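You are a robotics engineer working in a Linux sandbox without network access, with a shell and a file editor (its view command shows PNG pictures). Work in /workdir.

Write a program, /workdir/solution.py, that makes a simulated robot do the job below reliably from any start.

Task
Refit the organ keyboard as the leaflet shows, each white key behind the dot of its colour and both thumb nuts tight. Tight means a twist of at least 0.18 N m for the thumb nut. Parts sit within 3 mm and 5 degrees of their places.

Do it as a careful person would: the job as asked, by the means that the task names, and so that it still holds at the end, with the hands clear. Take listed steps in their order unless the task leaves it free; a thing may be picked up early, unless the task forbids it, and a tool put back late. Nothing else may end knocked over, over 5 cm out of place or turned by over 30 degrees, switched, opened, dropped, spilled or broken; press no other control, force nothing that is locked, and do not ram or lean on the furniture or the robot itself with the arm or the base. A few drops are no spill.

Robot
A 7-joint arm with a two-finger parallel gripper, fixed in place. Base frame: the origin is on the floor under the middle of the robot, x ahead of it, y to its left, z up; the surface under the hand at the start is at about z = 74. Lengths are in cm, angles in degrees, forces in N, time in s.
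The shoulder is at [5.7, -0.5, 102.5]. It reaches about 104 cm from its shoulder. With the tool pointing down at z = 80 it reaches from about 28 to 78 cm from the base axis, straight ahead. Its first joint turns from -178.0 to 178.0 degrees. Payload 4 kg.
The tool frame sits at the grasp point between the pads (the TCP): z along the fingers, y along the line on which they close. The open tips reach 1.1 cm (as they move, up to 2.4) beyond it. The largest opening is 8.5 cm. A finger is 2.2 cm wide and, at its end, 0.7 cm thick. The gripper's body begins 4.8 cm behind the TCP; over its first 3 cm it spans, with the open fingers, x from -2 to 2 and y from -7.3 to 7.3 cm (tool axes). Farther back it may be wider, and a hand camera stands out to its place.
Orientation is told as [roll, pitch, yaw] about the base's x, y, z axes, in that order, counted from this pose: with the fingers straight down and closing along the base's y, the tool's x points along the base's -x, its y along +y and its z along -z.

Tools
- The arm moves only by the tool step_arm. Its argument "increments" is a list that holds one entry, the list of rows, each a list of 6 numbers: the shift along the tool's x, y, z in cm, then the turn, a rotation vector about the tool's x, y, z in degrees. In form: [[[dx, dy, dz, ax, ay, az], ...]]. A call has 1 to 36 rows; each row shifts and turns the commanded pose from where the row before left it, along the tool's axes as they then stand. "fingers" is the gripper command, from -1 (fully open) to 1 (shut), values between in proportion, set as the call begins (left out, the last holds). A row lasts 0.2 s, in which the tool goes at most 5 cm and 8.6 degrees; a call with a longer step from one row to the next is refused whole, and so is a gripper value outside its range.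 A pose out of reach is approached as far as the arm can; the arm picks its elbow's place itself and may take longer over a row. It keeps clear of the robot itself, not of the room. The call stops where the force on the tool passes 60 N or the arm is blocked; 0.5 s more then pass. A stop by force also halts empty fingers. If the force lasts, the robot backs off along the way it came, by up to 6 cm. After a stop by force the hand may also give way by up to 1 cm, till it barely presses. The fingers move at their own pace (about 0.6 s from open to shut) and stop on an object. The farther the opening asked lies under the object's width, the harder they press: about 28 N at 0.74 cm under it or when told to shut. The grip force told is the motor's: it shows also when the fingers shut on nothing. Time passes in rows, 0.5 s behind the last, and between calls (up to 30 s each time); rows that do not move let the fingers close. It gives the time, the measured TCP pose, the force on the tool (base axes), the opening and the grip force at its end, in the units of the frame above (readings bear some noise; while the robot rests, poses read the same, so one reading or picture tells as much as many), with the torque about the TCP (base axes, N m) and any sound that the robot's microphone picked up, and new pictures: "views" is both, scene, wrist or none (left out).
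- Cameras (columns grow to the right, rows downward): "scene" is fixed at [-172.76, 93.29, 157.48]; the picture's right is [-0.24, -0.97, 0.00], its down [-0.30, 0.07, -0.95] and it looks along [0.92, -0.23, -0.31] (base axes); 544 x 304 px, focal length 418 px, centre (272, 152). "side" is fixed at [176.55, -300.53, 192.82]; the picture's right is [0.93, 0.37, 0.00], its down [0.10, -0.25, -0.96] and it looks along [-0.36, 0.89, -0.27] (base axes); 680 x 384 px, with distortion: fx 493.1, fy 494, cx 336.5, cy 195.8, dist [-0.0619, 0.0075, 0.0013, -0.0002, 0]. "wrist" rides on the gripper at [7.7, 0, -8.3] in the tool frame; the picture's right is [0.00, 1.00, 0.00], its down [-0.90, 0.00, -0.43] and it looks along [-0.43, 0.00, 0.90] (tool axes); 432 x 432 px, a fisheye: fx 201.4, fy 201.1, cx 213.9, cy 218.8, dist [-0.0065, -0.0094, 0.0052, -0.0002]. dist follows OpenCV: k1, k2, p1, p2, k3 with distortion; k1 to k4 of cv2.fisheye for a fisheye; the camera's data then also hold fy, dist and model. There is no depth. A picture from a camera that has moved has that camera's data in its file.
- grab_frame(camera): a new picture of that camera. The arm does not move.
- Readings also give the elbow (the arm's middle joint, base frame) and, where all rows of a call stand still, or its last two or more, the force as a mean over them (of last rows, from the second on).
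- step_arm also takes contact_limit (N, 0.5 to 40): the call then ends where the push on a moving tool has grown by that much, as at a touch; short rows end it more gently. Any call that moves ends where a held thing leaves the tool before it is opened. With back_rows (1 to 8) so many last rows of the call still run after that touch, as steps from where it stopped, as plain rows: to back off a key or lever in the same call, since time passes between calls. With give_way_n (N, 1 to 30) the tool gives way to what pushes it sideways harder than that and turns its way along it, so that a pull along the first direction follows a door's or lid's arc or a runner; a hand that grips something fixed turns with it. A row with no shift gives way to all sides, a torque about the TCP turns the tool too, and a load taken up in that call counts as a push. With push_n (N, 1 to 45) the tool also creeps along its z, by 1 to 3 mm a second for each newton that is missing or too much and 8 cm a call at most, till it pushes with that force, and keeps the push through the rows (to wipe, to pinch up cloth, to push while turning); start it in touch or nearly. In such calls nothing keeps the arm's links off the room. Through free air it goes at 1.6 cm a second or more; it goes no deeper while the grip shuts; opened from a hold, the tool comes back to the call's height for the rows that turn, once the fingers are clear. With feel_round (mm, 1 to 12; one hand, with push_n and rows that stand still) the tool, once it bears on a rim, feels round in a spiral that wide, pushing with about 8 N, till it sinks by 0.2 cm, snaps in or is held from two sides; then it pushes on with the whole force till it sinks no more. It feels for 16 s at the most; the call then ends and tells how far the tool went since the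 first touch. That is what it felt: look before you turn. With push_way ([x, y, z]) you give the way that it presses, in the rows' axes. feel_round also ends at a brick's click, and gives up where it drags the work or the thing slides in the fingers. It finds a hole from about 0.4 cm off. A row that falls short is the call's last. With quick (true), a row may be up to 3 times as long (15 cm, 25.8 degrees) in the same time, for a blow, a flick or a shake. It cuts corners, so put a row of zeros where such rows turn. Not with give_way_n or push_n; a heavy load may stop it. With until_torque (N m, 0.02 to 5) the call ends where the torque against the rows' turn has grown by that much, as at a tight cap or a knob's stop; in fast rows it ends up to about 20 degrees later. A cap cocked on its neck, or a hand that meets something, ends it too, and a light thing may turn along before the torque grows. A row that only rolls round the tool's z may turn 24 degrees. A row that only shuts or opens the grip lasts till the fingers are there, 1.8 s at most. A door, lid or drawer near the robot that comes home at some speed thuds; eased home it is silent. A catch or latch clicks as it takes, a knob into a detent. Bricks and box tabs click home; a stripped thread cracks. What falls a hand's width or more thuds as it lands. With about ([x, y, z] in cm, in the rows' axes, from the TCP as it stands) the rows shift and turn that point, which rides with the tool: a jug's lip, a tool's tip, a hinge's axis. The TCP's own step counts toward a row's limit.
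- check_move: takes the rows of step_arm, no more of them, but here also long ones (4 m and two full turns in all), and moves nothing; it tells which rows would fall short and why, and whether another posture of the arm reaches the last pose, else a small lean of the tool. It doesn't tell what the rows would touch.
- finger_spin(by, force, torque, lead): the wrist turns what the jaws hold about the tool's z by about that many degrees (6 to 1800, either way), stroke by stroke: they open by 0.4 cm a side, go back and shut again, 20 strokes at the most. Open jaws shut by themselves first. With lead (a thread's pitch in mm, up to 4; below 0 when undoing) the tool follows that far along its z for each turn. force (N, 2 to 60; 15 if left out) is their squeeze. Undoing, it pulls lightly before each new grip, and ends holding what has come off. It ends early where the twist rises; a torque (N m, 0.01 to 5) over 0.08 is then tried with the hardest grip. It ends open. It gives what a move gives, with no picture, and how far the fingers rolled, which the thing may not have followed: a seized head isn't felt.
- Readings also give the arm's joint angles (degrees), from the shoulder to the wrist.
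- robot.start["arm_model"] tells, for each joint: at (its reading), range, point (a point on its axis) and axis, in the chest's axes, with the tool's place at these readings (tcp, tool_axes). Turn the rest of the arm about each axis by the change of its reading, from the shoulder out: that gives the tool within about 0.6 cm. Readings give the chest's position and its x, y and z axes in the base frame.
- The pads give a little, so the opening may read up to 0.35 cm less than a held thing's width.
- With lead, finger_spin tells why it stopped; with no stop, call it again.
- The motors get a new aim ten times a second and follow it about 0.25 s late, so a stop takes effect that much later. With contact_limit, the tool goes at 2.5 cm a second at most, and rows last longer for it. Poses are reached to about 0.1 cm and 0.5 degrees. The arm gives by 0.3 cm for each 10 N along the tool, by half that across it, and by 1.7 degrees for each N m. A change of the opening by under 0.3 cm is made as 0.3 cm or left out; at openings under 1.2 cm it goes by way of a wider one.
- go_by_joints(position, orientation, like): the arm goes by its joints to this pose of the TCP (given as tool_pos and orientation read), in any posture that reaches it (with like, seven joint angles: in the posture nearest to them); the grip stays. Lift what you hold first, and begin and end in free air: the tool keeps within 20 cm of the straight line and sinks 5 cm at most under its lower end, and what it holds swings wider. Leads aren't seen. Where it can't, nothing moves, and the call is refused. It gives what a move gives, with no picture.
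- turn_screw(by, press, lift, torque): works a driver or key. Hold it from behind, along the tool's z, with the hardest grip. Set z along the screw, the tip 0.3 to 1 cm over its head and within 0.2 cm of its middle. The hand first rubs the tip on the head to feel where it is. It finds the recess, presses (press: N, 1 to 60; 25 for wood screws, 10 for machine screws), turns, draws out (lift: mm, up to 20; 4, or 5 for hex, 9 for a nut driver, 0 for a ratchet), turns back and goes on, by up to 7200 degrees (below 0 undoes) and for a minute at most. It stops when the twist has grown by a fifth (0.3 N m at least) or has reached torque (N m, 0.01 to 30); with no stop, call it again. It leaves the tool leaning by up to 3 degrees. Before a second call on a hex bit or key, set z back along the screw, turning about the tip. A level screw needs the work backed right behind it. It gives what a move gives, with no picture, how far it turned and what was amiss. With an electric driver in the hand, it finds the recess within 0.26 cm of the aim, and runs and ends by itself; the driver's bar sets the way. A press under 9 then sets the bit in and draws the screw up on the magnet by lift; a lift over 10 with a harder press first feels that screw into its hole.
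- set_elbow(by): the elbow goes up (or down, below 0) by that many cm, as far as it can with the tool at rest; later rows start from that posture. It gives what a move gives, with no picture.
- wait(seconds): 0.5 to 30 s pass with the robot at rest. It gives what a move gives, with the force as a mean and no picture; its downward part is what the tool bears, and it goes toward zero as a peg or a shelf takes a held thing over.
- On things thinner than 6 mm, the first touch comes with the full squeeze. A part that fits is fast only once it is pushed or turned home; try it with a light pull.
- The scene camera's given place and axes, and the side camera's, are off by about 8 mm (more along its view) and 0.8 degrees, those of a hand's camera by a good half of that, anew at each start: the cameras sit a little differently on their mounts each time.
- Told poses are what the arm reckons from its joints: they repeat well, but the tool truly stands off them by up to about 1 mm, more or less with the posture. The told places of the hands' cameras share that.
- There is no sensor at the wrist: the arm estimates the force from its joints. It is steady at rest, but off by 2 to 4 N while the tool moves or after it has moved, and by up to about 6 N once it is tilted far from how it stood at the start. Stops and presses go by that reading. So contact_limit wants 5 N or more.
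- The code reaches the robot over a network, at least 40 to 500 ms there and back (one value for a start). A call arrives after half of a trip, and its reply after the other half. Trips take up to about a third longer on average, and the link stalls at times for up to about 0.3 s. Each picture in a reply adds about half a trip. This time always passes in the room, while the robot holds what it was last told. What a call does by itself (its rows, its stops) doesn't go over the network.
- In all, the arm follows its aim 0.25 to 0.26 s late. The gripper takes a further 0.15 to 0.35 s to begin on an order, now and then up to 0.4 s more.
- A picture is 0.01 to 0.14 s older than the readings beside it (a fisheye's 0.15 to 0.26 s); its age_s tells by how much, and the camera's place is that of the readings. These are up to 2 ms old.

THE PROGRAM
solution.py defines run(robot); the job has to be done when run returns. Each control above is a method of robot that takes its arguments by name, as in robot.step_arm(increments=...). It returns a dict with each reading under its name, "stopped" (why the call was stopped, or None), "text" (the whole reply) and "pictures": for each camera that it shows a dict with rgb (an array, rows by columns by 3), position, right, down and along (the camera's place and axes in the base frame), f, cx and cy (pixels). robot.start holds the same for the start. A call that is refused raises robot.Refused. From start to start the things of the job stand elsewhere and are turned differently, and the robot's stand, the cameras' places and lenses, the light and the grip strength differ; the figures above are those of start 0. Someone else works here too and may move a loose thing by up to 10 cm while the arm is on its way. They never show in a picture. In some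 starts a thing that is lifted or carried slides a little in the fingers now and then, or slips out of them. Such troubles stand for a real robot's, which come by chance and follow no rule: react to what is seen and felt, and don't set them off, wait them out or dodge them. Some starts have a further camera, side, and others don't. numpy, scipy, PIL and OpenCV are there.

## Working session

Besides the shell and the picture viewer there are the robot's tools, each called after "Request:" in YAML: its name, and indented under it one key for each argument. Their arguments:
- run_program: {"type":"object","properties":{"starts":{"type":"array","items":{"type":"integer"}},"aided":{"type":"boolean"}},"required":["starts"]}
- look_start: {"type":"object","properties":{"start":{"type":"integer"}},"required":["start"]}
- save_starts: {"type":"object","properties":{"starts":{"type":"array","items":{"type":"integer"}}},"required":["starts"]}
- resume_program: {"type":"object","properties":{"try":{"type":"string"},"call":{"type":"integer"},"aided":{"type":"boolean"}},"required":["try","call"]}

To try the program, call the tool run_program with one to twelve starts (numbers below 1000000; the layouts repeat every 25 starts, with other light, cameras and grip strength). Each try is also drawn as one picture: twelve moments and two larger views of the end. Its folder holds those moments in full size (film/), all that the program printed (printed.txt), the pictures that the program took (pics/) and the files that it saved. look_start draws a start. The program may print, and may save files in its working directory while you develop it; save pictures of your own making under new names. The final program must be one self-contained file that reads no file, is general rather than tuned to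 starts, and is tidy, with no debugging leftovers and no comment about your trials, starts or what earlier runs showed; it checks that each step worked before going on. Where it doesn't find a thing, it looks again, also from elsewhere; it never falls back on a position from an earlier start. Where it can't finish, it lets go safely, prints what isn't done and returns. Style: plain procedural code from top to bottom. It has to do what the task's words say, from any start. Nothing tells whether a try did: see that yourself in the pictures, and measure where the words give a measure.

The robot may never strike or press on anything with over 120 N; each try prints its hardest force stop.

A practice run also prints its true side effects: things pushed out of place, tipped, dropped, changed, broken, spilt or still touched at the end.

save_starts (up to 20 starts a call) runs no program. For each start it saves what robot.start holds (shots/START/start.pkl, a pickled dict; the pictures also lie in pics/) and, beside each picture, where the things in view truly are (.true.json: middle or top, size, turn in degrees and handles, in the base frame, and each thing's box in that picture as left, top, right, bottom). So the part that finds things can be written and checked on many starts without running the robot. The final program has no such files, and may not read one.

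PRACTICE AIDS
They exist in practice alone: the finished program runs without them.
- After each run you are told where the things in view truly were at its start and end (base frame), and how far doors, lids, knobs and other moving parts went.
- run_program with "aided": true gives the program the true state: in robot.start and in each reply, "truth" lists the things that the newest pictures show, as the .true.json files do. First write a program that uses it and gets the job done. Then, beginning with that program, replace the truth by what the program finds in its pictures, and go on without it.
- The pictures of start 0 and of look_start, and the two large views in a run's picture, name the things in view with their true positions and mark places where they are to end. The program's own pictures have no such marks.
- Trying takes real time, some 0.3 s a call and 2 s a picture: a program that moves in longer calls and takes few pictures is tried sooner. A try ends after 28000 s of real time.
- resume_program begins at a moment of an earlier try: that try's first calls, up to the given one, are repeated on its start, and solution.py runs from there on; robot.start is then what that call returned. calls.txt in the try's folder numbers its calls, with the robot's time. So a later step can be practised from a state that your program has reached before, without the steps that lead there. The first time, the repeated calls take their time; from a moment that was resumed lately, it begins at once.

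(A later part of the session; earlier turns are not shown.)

View /tmp/a.png

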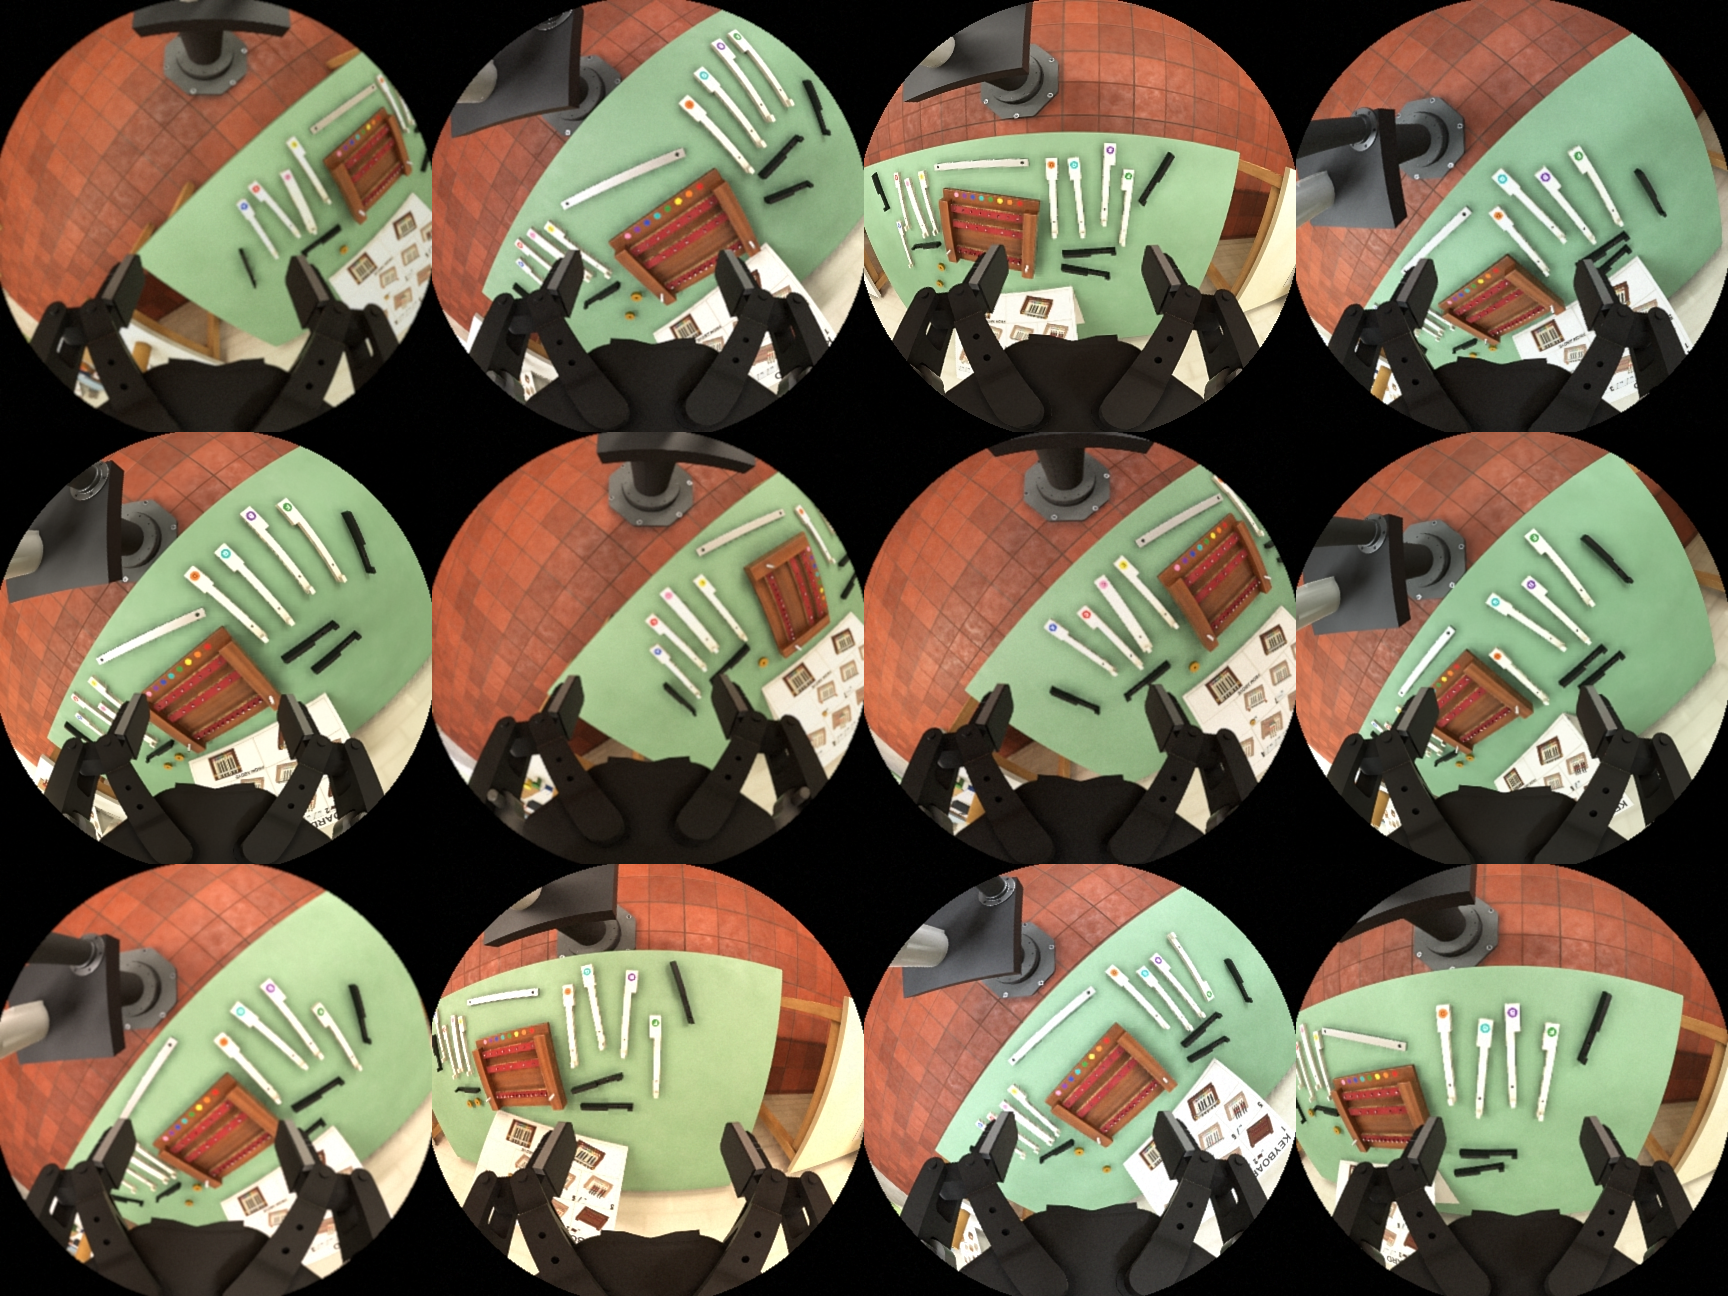

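View /tmp/b.png

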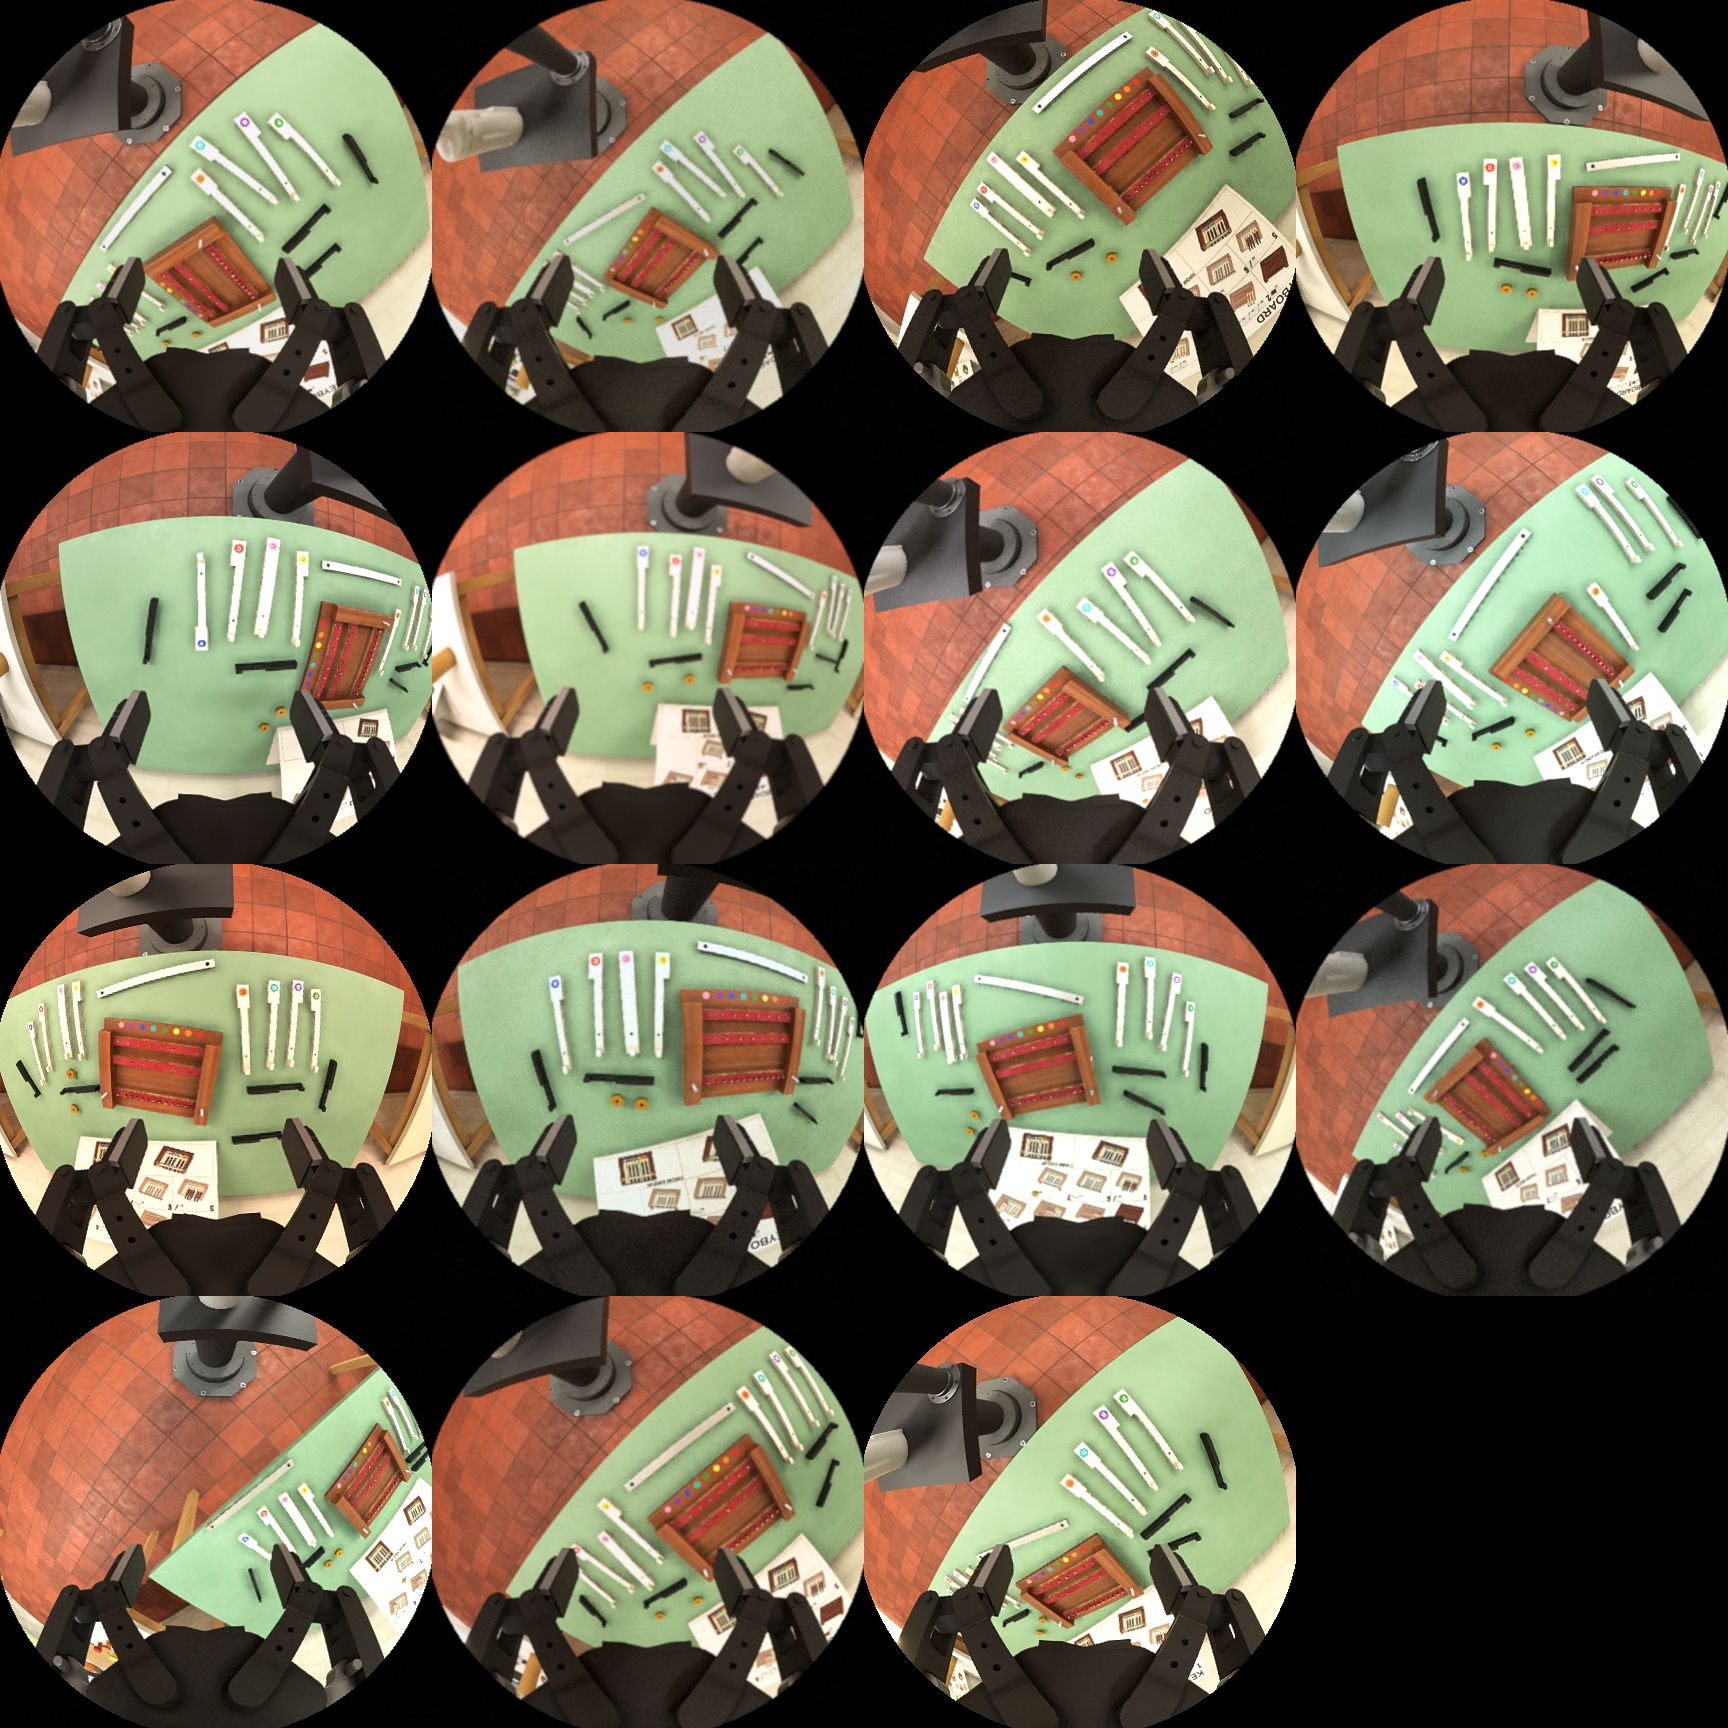

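```bash
cd /workdir; cat > solution.py <<'E'
import numpy as np, pickle, json
from scipy.spatial.transform import Rotation as Rot
R0=np.diag([-1.,1,-1])
def rot_of(o): return Rot.from_euler('xyz',o,degrees=True).as_matrix()@R0
def run(robot):
    st={'p':np.array(robot.start['tool_pos'],float),'R':rot_of(robot.start['orientation'])}
    print(json.dumps(robot.start.get('truth')))
    shots=[]
    def go(p,R,views='wrist',**k):
        p=np.array(p,float)
        rv=Rot.from_matrix(st['R'].T@R).as_rotvec()
        n=int(max(1,np.ceil(np.linalg.norm(p-st['p'])/3),np.ceil(np.degrees(np.linalg.norm(rv))/8)))
        rows=[];Rc=st['R'];d=(p-st['p'])/n
        for i in range(n):
            rows.append(list(Rc.T@d)+list(np.degrees(rv/n)));Rc=Rc@Rot.from_rotvec(rv/n).as_matrix()
        rows+=[[0]*6]*2
        r=robot.step_arm(increments=[[[float(x) for x in r] for r in rows]],views=views,**k)
        print(r['text'])
        st['p']=p;st['R']=R
        shots.append(r)
        return r
    T=robot.start['truth']
    T=T['things'] if isinstance(T,dict) else T
    bed=[t for t in T if t['name']=='key bed'][0]
    c=np.array(bed['centre']);a=np.radians(bed['yaw'])
    ex=np.array([np.cos(a),np.sin(a),0]);ey=np.array([-np.sin(a),np.cos(a),0]);ez=np.array([0,0,1.])
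    B=lambda x,y,z:c*[1,1,0]+x*ex+y*ey+(74+z)*ez
    yaw=bed['yaw']+90
    go(B(0,0,25),rot_of([0,0,yaw]))
    go(B(0,0,12),rot_of([0,0,yaw]))
    go(B(0,5,8),rot_of([0,0,yaw]))
    go(B(0,10,9),rot_of([0,0,yaw]))
    go(B(0,10,20),rot_of([0,0,yaw]))
    # leaflet: camera looks forward, gripper beneath it
    go(B(0,14,24),rot_of([0,-30,yaw]))
    go(B(0,20,24),rot_of([0,-40,yaw]))
    go(B(-7,20,28),rot_of([0,-45,yaw]))
    go(B(7,20,28),rot_of([0,-45,yaw]))
    go(B(0,0,25),rot_of([0,0,yaw]))
    pickle.dump(shots,open('shots.pkl','wb'))
E
```

```text
(no output)
```

Request:
run_program:
  starts: [0]
  aided: true

```text
start 0: the program ran to its end; ended at 26 s after 10 calls; force stops 0; side effects: none; picture: runs/004_start0/film.png
truly, at the start (base frame, cm): key bed middle [46.0, 45.9, 77.0], turned -46.0 degrees; red dot key middle [60.1, 19.8, 75.2], turned -45.0 degrees; orange dot key middle [28.0, 52.6, 75.2], turned -44.0 degrees; yellow dot key middle [50.1, 27.1, 75.2], turned -47.0 degrees; green dot key middle [15.2, 64.6, 75.2], turned -43.0 degrees; teal dot key middle [24.3, 55.6, 75.2], turned -50.0 degrees; blue dot key middle [64.9, 16.5, 75.2], turned -54.0 degrees; purple dot key middle [18.3, 60.1, 75.2], turned -44.0 degrees; pink dot key middle [57.9, 25.6, 75.2], turned -55.0 degrees; black key middle [27.7, 69.4, 75.2], turned 49.0 degrees; black key middle [37.8, 74.7, 75.2], turned 76.0 degrees; black key middle [76.6, 14.7, 75.2], turned -67.0 degrees; black key middle [9.9, 71.2, 75.2], turned -32.0 degrees; black key middle [68.1, 34.2, 75.2], turned -139.0 degrees; key rail middle [33.1, 35.5, 74.5], turned -50.0 degrees; thumb nut middle [71.4, 43.2, 74.7], turned -16.0 degrees
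truly, at the end (base frame, cm): key bed middle [46.0, 45.9, 77.0], turned -46.0 degrees; red dot key middle [60.1, 19.8, 75.2], turned -45.0 degrees; orange dot key middle [28.0, 52.6, 75.2], turned -44.0 degrees; yellow dot key middle [50.1, 27.1, 75.2], turned -47.0 degrees; green dot key middle [15.2, 64.6, 75.2], turned -43.0 degrees; teal dot key middle [24.3, 55.6, 75.2], turned -50.0 degrees; blue dot key middle [64.9, 16.5, 75.2], turned -54.0 degrees; purple dot key middle [18.3, 60.1, 75.2], turned -44.0 degrees; pink dot key middle [57.9, 25.6, 75.2], turned -55.0 degrees; black key middle [27.7, 69.4, 75.2], turned 49.0 degrees; black key middle [37.8, 74.7, 75.2], turned 76.0 degrees; black key middle [76.6, 14.7, 75.2], turned -67.0 degrees; black key middle [9.9, 71.2, 75.2], turned -32.0 degrees; black key middle [68.1, 34.2, 75.2], turned -139.0 degrees; key rail middle [33.1, 35.5, 74.5], turned -50.0 degrees; thumb nut middle [71.4, 43.2, 74.7], turned -16.0 degrees
 4 (row 4: joint 4, 7 at its end (1 is at the shoulder); short by 1.9 cm and 0.0 degrees)
joints allow a turn about the tool's z of: [350.0, 0.0]
chest position: [-0.0, 0.02, 102.48]
chest axes: [[1.0, 0.0, 0.0], [0.0, 1.0, 0.0], [0.0, 0.0, 1.0]]
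clock: 15.9
tool_pos: [55.97, 55.5, 96.02]
orientation: [-0.1, -30.3, 43.8]
ft_force: [0.3, 0.3, -0.1]
mean force: [0.73, 0.46, -0.17]
wrist_torque: [0.02, -0.15, -0.06]
grip_width: 8.51
grasp_force: 0.1
joint angles: [28.1, 53.3, -50.7, 62.9, 56.7, 53.9, 144.1]
elbow: [35.91, 14.98, 128.0]
joints allow a turn about the tool's z of: [360.0, -30.0]
chest position: [-0.0, 0.02, 102.48]
chest axes: [[1.0, 0.0, 0.0], [0.0, 1.0, 0.0], [0.0, 0.0, 1.0]]
clock: 17.8
tool_pos: [60.29, 59.59, 96.05]
orientation: [-0.1, -40.1, 44.1]
ft_force: [0.1, -1.0, 0.9]
mean force: [0.26, -0.34, 0.91]
wrist_torque: [0.1, -0.18, 0.03]
grip_width: 8.51
grasp_force: 0.0
joint angles: [30.0, 55.8, -46.6, 61.1, 63.5, 42.9, 139.8]
elbow: [36.29, 16.57, 126.51]
joints allow a turn about the tool's z of: [360.0, -40.0]
chest position: [-0.0, 0.02, 102.48]
chest axes: [[1.0, 0.0, 0.0], [0.0, 1.0, 0.0], [0.0, 0.0, 1.0]]
clock: 19.8
tool_pos: [55.46, 64.68, 100.04]
orientation: [-0.1, -45.0, 44.1]
ft_force: [-0.4, -2.4, -0.1]
mean force: [-0.48, -2.25, -0.15]
wrist_torque: [0.35, -0.21, 0.29]
grip_width: 8.51
grasp_force: 0.0
joint angles: [37.7, 52.3, -42.8, 61.8, 67.2, 41.9, 130.1]
elbow: [32.59, 19.61, 128.6]
joints allow a turn about the tool's z of: [360.0, -50.0]
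chest position: [-0.0, 0.02, 102.48]
chest axes: [[1.0, 0.0, 0.0], [0.0, 1.0, 0.0], [0.0, 0.0, 1.0]]
clock: 22.3
tool_pos: [65.15, 54.61, 100.08]
orientation: [0.1, -45.3, 43.9]
ft_force: [0.8, 0.9, 1.1]
mean force: [0.75, 0.65, 1.1]
wrist_torque: [-0.08, 0.09, 0.0]
grip_width: 8.51
grasp_force: 0.0
joint angles: [20.8, 52.5, -49.1, 65.6, 64.0, 36.8, 142.8]
elbow: [37.2, 11.1, 128.48]
joints allow a turn about the tool's z of: [360.0, -30.0]
chest position: [-0.0, 0.02, 102.48]
chest axes: [[1.0, 0.0, 0.0], [0.0, 1.0, 0.0], [0.0, 0.0, 1.0]]
clock: 25.2
tool_pos: [45.9, 45.79, 96.98]
orientation: [0.2, -0.4, 44.0]
ft_force: [0.7, -0.5, 0.4]
mean force: [0.57, -0.66, 0.47]
wrist_torque: [0.06, 0.14, -0.01]
grip_width: 8.51
grasp_force: 0.2
joint angles: [29.7, 53.4, -54.0, 52.7, 40.5, 88.8, 154.2]
elbow: [35.49, 15.89, 128.01]
joints allow a turn about the tool's z of: [360.0, -20.0]
chest position: [-0.0, 0.02, 102.48]
chest axes: [[1.0, 0.0, 0.0], [0.0, 1.0, 0.0], [0.0, 0.0, 1.0]]
```

```bash
cd /workdir; ls -R runs/004_start0; cat runs/004_start0/calls.txt | cut -c1-300; head -c 5500 runs/004_start0/printed.txt | tail -c 3000; grep -n "stopped\|short" runs/004_start0/printed.txt
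```

```text
runs/004_start0:
calls.txt
film
film.png
pics
printed.txt
shots.pkl
solution.py

runs/004_start0/film:
00_0s.png
01_0s.png
02_6s.png
03_6s.png
04_13s.png
05_13s.png
06_20s.png
07_20s.png
08_25s.png
09_25s.png
10_26s.png
11_26s.png

runs/004_start0/pics:
000_scene.json
000_scene.png
000_side.json
000_side.png
000_wrist.json
000_wrist.png
001_wrist.json
001_wrist.png
002_wrist.json
002_wrist.png
004_wrist.json
004_wrist.png
005_wrist.json
005_wrist.png
006_wrist.json
006_wrist.png
008_wrist.json
008_wrist.png
009_wrist.json
009_wrist.png
010_wrist.json
010_wrist.png
012_wrist.json
012_wrist.png
013_wrist.json
013_wrist.png
1 3.9 s step_arm
2 6.3 s step_arm
3 8.3 s step_arm
4 10.1 s step_arm
5 13.3 s step_arm
6 15.9 s step_arm
7 17.8 s step_arm
8 19.8 s step_arm
9 22.3 s step_arm
10 25.2 s step_arm
[-0.0, 0.02, 102.48]
chest axes: [[1.0, 0.0, 0.0], [0.0, 1.0, 0.0], [0.0, 0.0, 1.0]]
clock: 6.3
tool_pos: [46.02, 45.9, 85.89]
orientation: [-0.3, 0.0, 43.9]
ft_force: [-0.4, -1.2, 1.1]
mean force: [-0.3, -0.93, 0.48]
wrist_torque: [0.14, -0.07, 0.15]
grip_width: 8.51
grasp_force: 0.1
joint angles: [27.7, 60.4, -53.6, 62.8, 46.3, 76.7, 148.7]
elbow: [38.49, 16.19, 123.67]
joints allow a turn about the tool's z of: [360.0, -30.0]
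chest position: [-0.0, 0.02, 102.48]
chest axes: [[1.0, 0.0, 0.0], [0.0, 1.0, 0.0], [0.0, 0.0, 1.0]]
clock: 8.3
tool_pos: [49.63, 49.35, 81.87]
orientation: [-0.3, 0.0, 43.9]
ft_force: [-1.0, -0.6, -0.7]
mean force: [-0.77, -0.39, -0.82]
wrist_torque: [0.05, -0.25, 0.02]
grip_width: 8.51
grasp_force: 0.2
joint angles: [32.6, 68.2, -51.2, 49.1, 47.9, 78.8, 154.2]
elbow: [39.19, 20.3, 118.51]
joints allow a turn about the tool's z of: [360.0, -20.0]
chest position: [-0.0, 0.02, 102.48]
chest axes: [[1.0, 0.0, 0.0], [0.0, 1.0, 0.0], [0.0, 0.0, 1.0]]
clock: 10.1
tool_pos: [53.23, 52.8, 82.87]
orientation: [-0.3, 0.0, 43.9]
ft_force: [-0.3, -0.3, 1.2]
mean force: [0.2, -0.21, 1.5]
wrist_torque: [-0.1, -0.1, 0.04]
grip_width: 8.51
grasp_force: 0.2
joint angles: [40.6, 74.9, -49.9, 24.3, 47.9, 89.1, 165.0]
elbow: [37.3, 25.71, 113.9]
joints allow a turn about the tool's z of: [350.0, -10.0]
chest position: [-0.0, 0.02, 102.48]
chest axes: [[1.0, 0.0, 0.0], [0.0, 1.0, 0.0], [0.0, 0.0, 1.0]]
clock: 13.3
tool_pos: [53.11, 52.73, 91.98]
orientation: [0.0, -0.2, 43.9]
ft_force: [1.1, 1.1, 1.1]
wrist_torque: [-0.13, 0.16, -0.13]
grip_width: 8.51
grasp_force: 0.1
joint angles: [47.7, 73.9, -46.1, 2.2, 45.8, 104.4, 174.5]
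elbow: [33.59, 29.3, 114.59]
out of reach, approached as far as the arm can: row 4 (row 4: joint 4, 7 at its end (1 is at the shoulder); short by 1.9 cm and 0.0 degrees)
joints allow a turn about the tool's z of: [350.0, 0.0]
chest position: [-0.0, 0.02, 102.48]
chest axes: [[1.0, 0.0, 0.0], [0.0, 1.0, 0.0], [0.0, 0.0, 1.0]]
clock: 15.9
tool_pos: [55.97, 55.5, 96.02]
orientation: [-0.1, -30.3, 43.8]
ft_force: [0.3, 0.3, -0.1]
mean force: [0.73, 0.46, -0.17]
wrist_torque: [0.02, -0.15, -0.06]
grip_width: 8.51
grasp_force: 0.1
joint angles: [28.1, 53.3, -50.7, 62.9, 56.7, 53.9, 144.1]
elbow: [35.91, 14.98, 128.0]
joints allow a turn about the tool's z of: [360.0, -30.0]
chest position: [-0.0, 0.02, 102.48]
chest axes: [[1.0, 0.0, 0.0], [0.0, 1.0, 0.0], [0.0, 0.0, 1.0]]
clock: 17.8
tool_pos: [60.29, 59.59, 96.05]
orientation: [-0.1, -40.1, 44.1]
ft_force: [0.1, -1.0, 0.9]
mean force: [0.26, -0.34, 0.91]
wrist_torque: [0.1, -0.18, 0.03]
grip_width: 8.51
grasp_force: 0.0
joint angles: [30.0, 55.8, -46.6, 61.1, 63.5, 42.9, 139.8]
elbow: [36.29, 16.57, 126.51]
joints allow a turn about the tool's z of: [360.0, -40.0]
chest position: [-0.0, 0.02, 102.48]
chest axes: [[1.0, 0.0, 0.0], [0.0, 1.0, 0.0], [0.0, 0.0, 1.0]]
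clock: 19.8
tool_pos: [55.46, 64.68, 100.04]
orientation: [-0.1, -45.0, 44.1]
ft_force: [-0.4, -2.4, -0.1]
mean63:out of reach, approached as far as the arm can: row 4 (row 4: joint 4, 7 at its end (1 is at the shoulder); short by 1.9 cm and 0.0 degrees)
```

View /workdir/runs/004_start0/film.png

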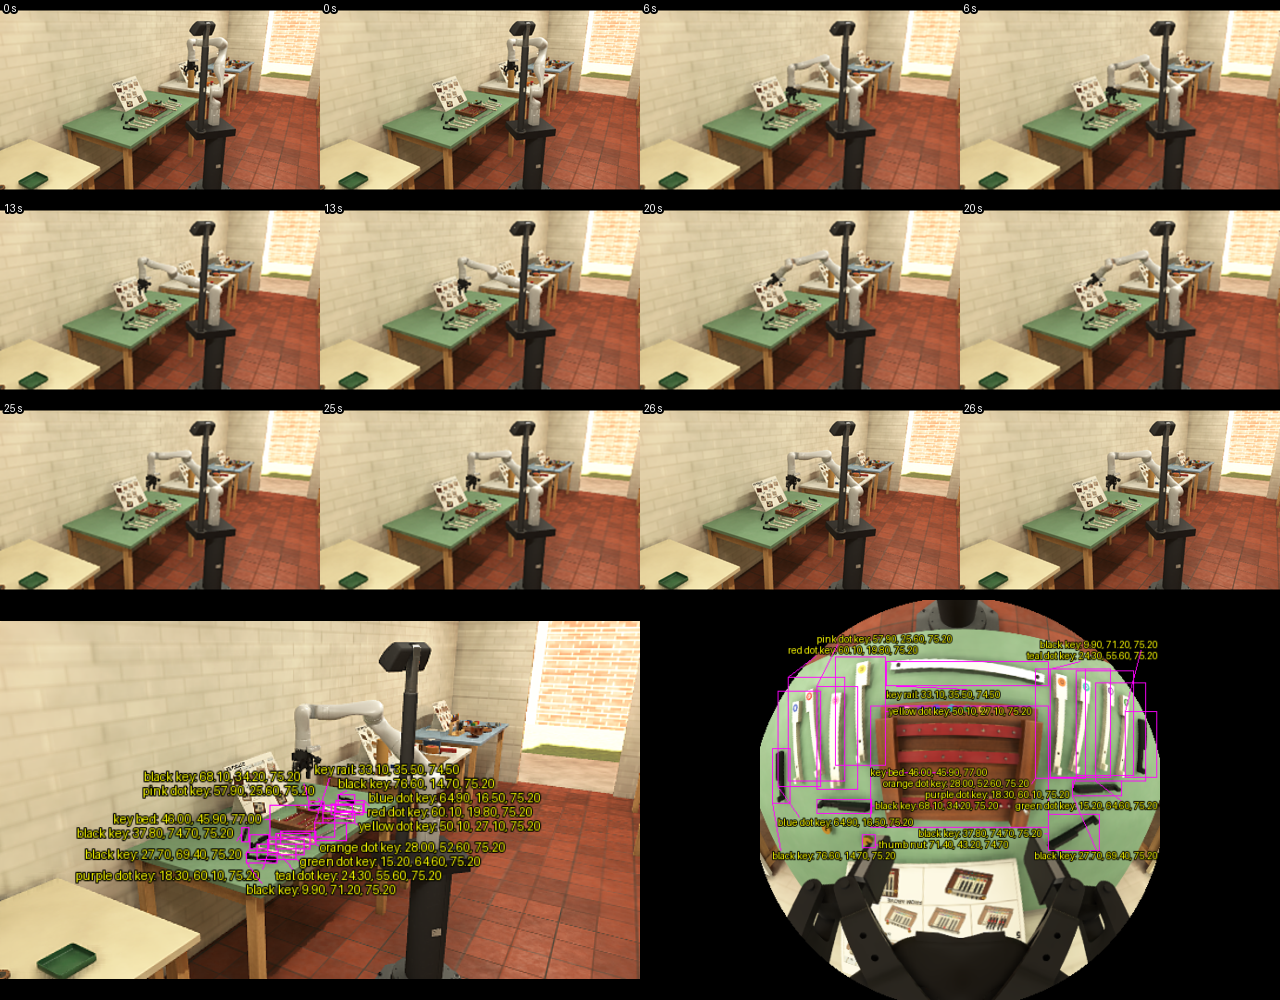

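```bash
cd /workdir; python3 -c "
from PIL import Image
import glob
fs=sorted(glob.glob('runs/004_start0/pics/0*_wrist.png'))[1:]
W=Image.new('RGB',(864*2,864*2))
for i,f in enumerate(fs[5:9]): W.paste(Image.open(f).rotate(180).resize((864,864),Image.LANCZOS),(864*(i%2),864*(i//2)))
W.save('/tmp/a.png')
W=Image.new('RGB',(864*2,864*2))
for i,f in enumerate(fs[0:4]): W.paste(Image.open(f).rotate(180).resize((864,864),Image.LANCZOS),(864*(i%2),864*(i//2)))
W.save('/tmp/b.png')
"; head -c 2500 runs/004_start0/printed.txt
```

```text
[{"name": "key bed", "centre": [46.0, 45.9, 77.0], "size": [25.2, 20.7, 6.0], "yaw": -46.0, "tilt": 0, "foot_top_z": [74.0, 80.0]}, {"name": "red dot key", "centre": [60.1, 19.8, 75.2], "size": [2.2, 17.9, 2.5], "yaw": -45.0, "tilt": 0, "foot_top_z": [74.0, 76.5]}, {"name": "orange dot key", "centre": [28.0, 52.6, 75.2], "size": [2.2, 17.9, 2.5], "yaw": -44.0, "tilt": 0, "foot_top_z": [74.0, 76.5]}, {"name": "yellow dot key", "centre": [50.1, 27.1, 75.2], "size": [2.2, 17.9, 2.5], "yaw": -47.0, "tilt": 0, "foot_top_z": [74.0, 76.5]}, {"name": "green dot key", "centre": [15.2, 64.6, 75.2], "size": [2.2, 17.9, 2.5], "yaw": -43.0, "tilt": 0, "foot_top_z": [74.0, 76.5]}, {"name": "teal dot key", "centre": [24.3, 55.6, 75.2], "size": [2.2, 17.9, 2.5], "yaw": -50.0, "tilt": 0, "foot_top_z": [74.0, 76.5]}, {"name": "blue dot key", "centre": [64.9, 16.5, 75.2], "size": [2.2, 17.9, 2.5], "yaw": -54.0, "tilt": 0, "foot_top_z": [74.0, 76.5]}, {"name": "purple dot key", "centre": [18.3, 60.1, 75.2], "size": [2.2, 17.9, 2.5], "yaw": -44.0, "tilt": 0, "foot_top_z": [74.0, 76.5]}, {"name": "pink dot key", "centre": [57.9, 25.6, 75.2], "size": [2.2, 17.9, 2.5], "yaw": -55.0, "tilt": 0, "foot_top_z": [74.0, 76.5]}, {"name": "black key", "centre": [27.7, 69.4, 75.2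], "size": [1.1, 13.2, 2.5], "yaw": 49.0, "tilt": 0, "foot_top_z": [74.0, 76.5]}, {"name": "black key", "centre": [37.8, 74.7, 75.2], "size": [1.1, 13.2, 2.5], "yaw": 76.0, "tilt": 0, "foot_top_z": [74.0, 76.5]}, {"name": "black key", "centre": [76.6, 14.7, 75.2], "size": [1.1, 13.2, 2.5], "yaw": -67.0, "tilt": 0, "foot_top_z": [74.0, 76.5]}, {"name": "black key", "centre": [9.9, 71.2, 75.2], "size": [1.1, 13.2, 2.5], "yaw": -32.0, "tilt": 0, "foot_top_z": [74.0, 76.5]}, {"name": "black key", "centre": [68.1, 34.2, 75.2], "size": [1.1, 13.2, 2.5], "yaw": -139.0, "tilt": 0, "foot_top_z": [74.0, 76.5]}, {"name": "key rail", "centre": [33.1, 35.5, 74.5], "size": [24.8, 1.6, 1.0], "yaw": -50.0, "tilt": 0, "foot_top_z": [74.0, 75.0]}, {"name": "thumb nut", "centre": [71.4, 43.2, 74.7], "size": [2.6, 2.6, 1.5], "yaw": -16.0, "tilt": 0, "foot_top_z": [74.0, 75.5]}]
clock: 3.9
tool_pos: [45.95, 45.91, 98.88]
orientation: [-0.3, 0.0, 43.9]
ft_force: [1.1, -0.6, 1.6]
mean force: [0.91, -0.08, 1.11]
wrist_torque: [0.22, 0.12, 0.0]
grip_width: 8.51
grasp_force: 0.0
joint angles: [30.9, 53.5, -55.2, 48.9, 41.6, 92.8, 154.8]
elbow: [35.22, 16.52, 127.99]
joints allow a turn about the tool's z of: [360.0, -20.0]
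chest position: 
```

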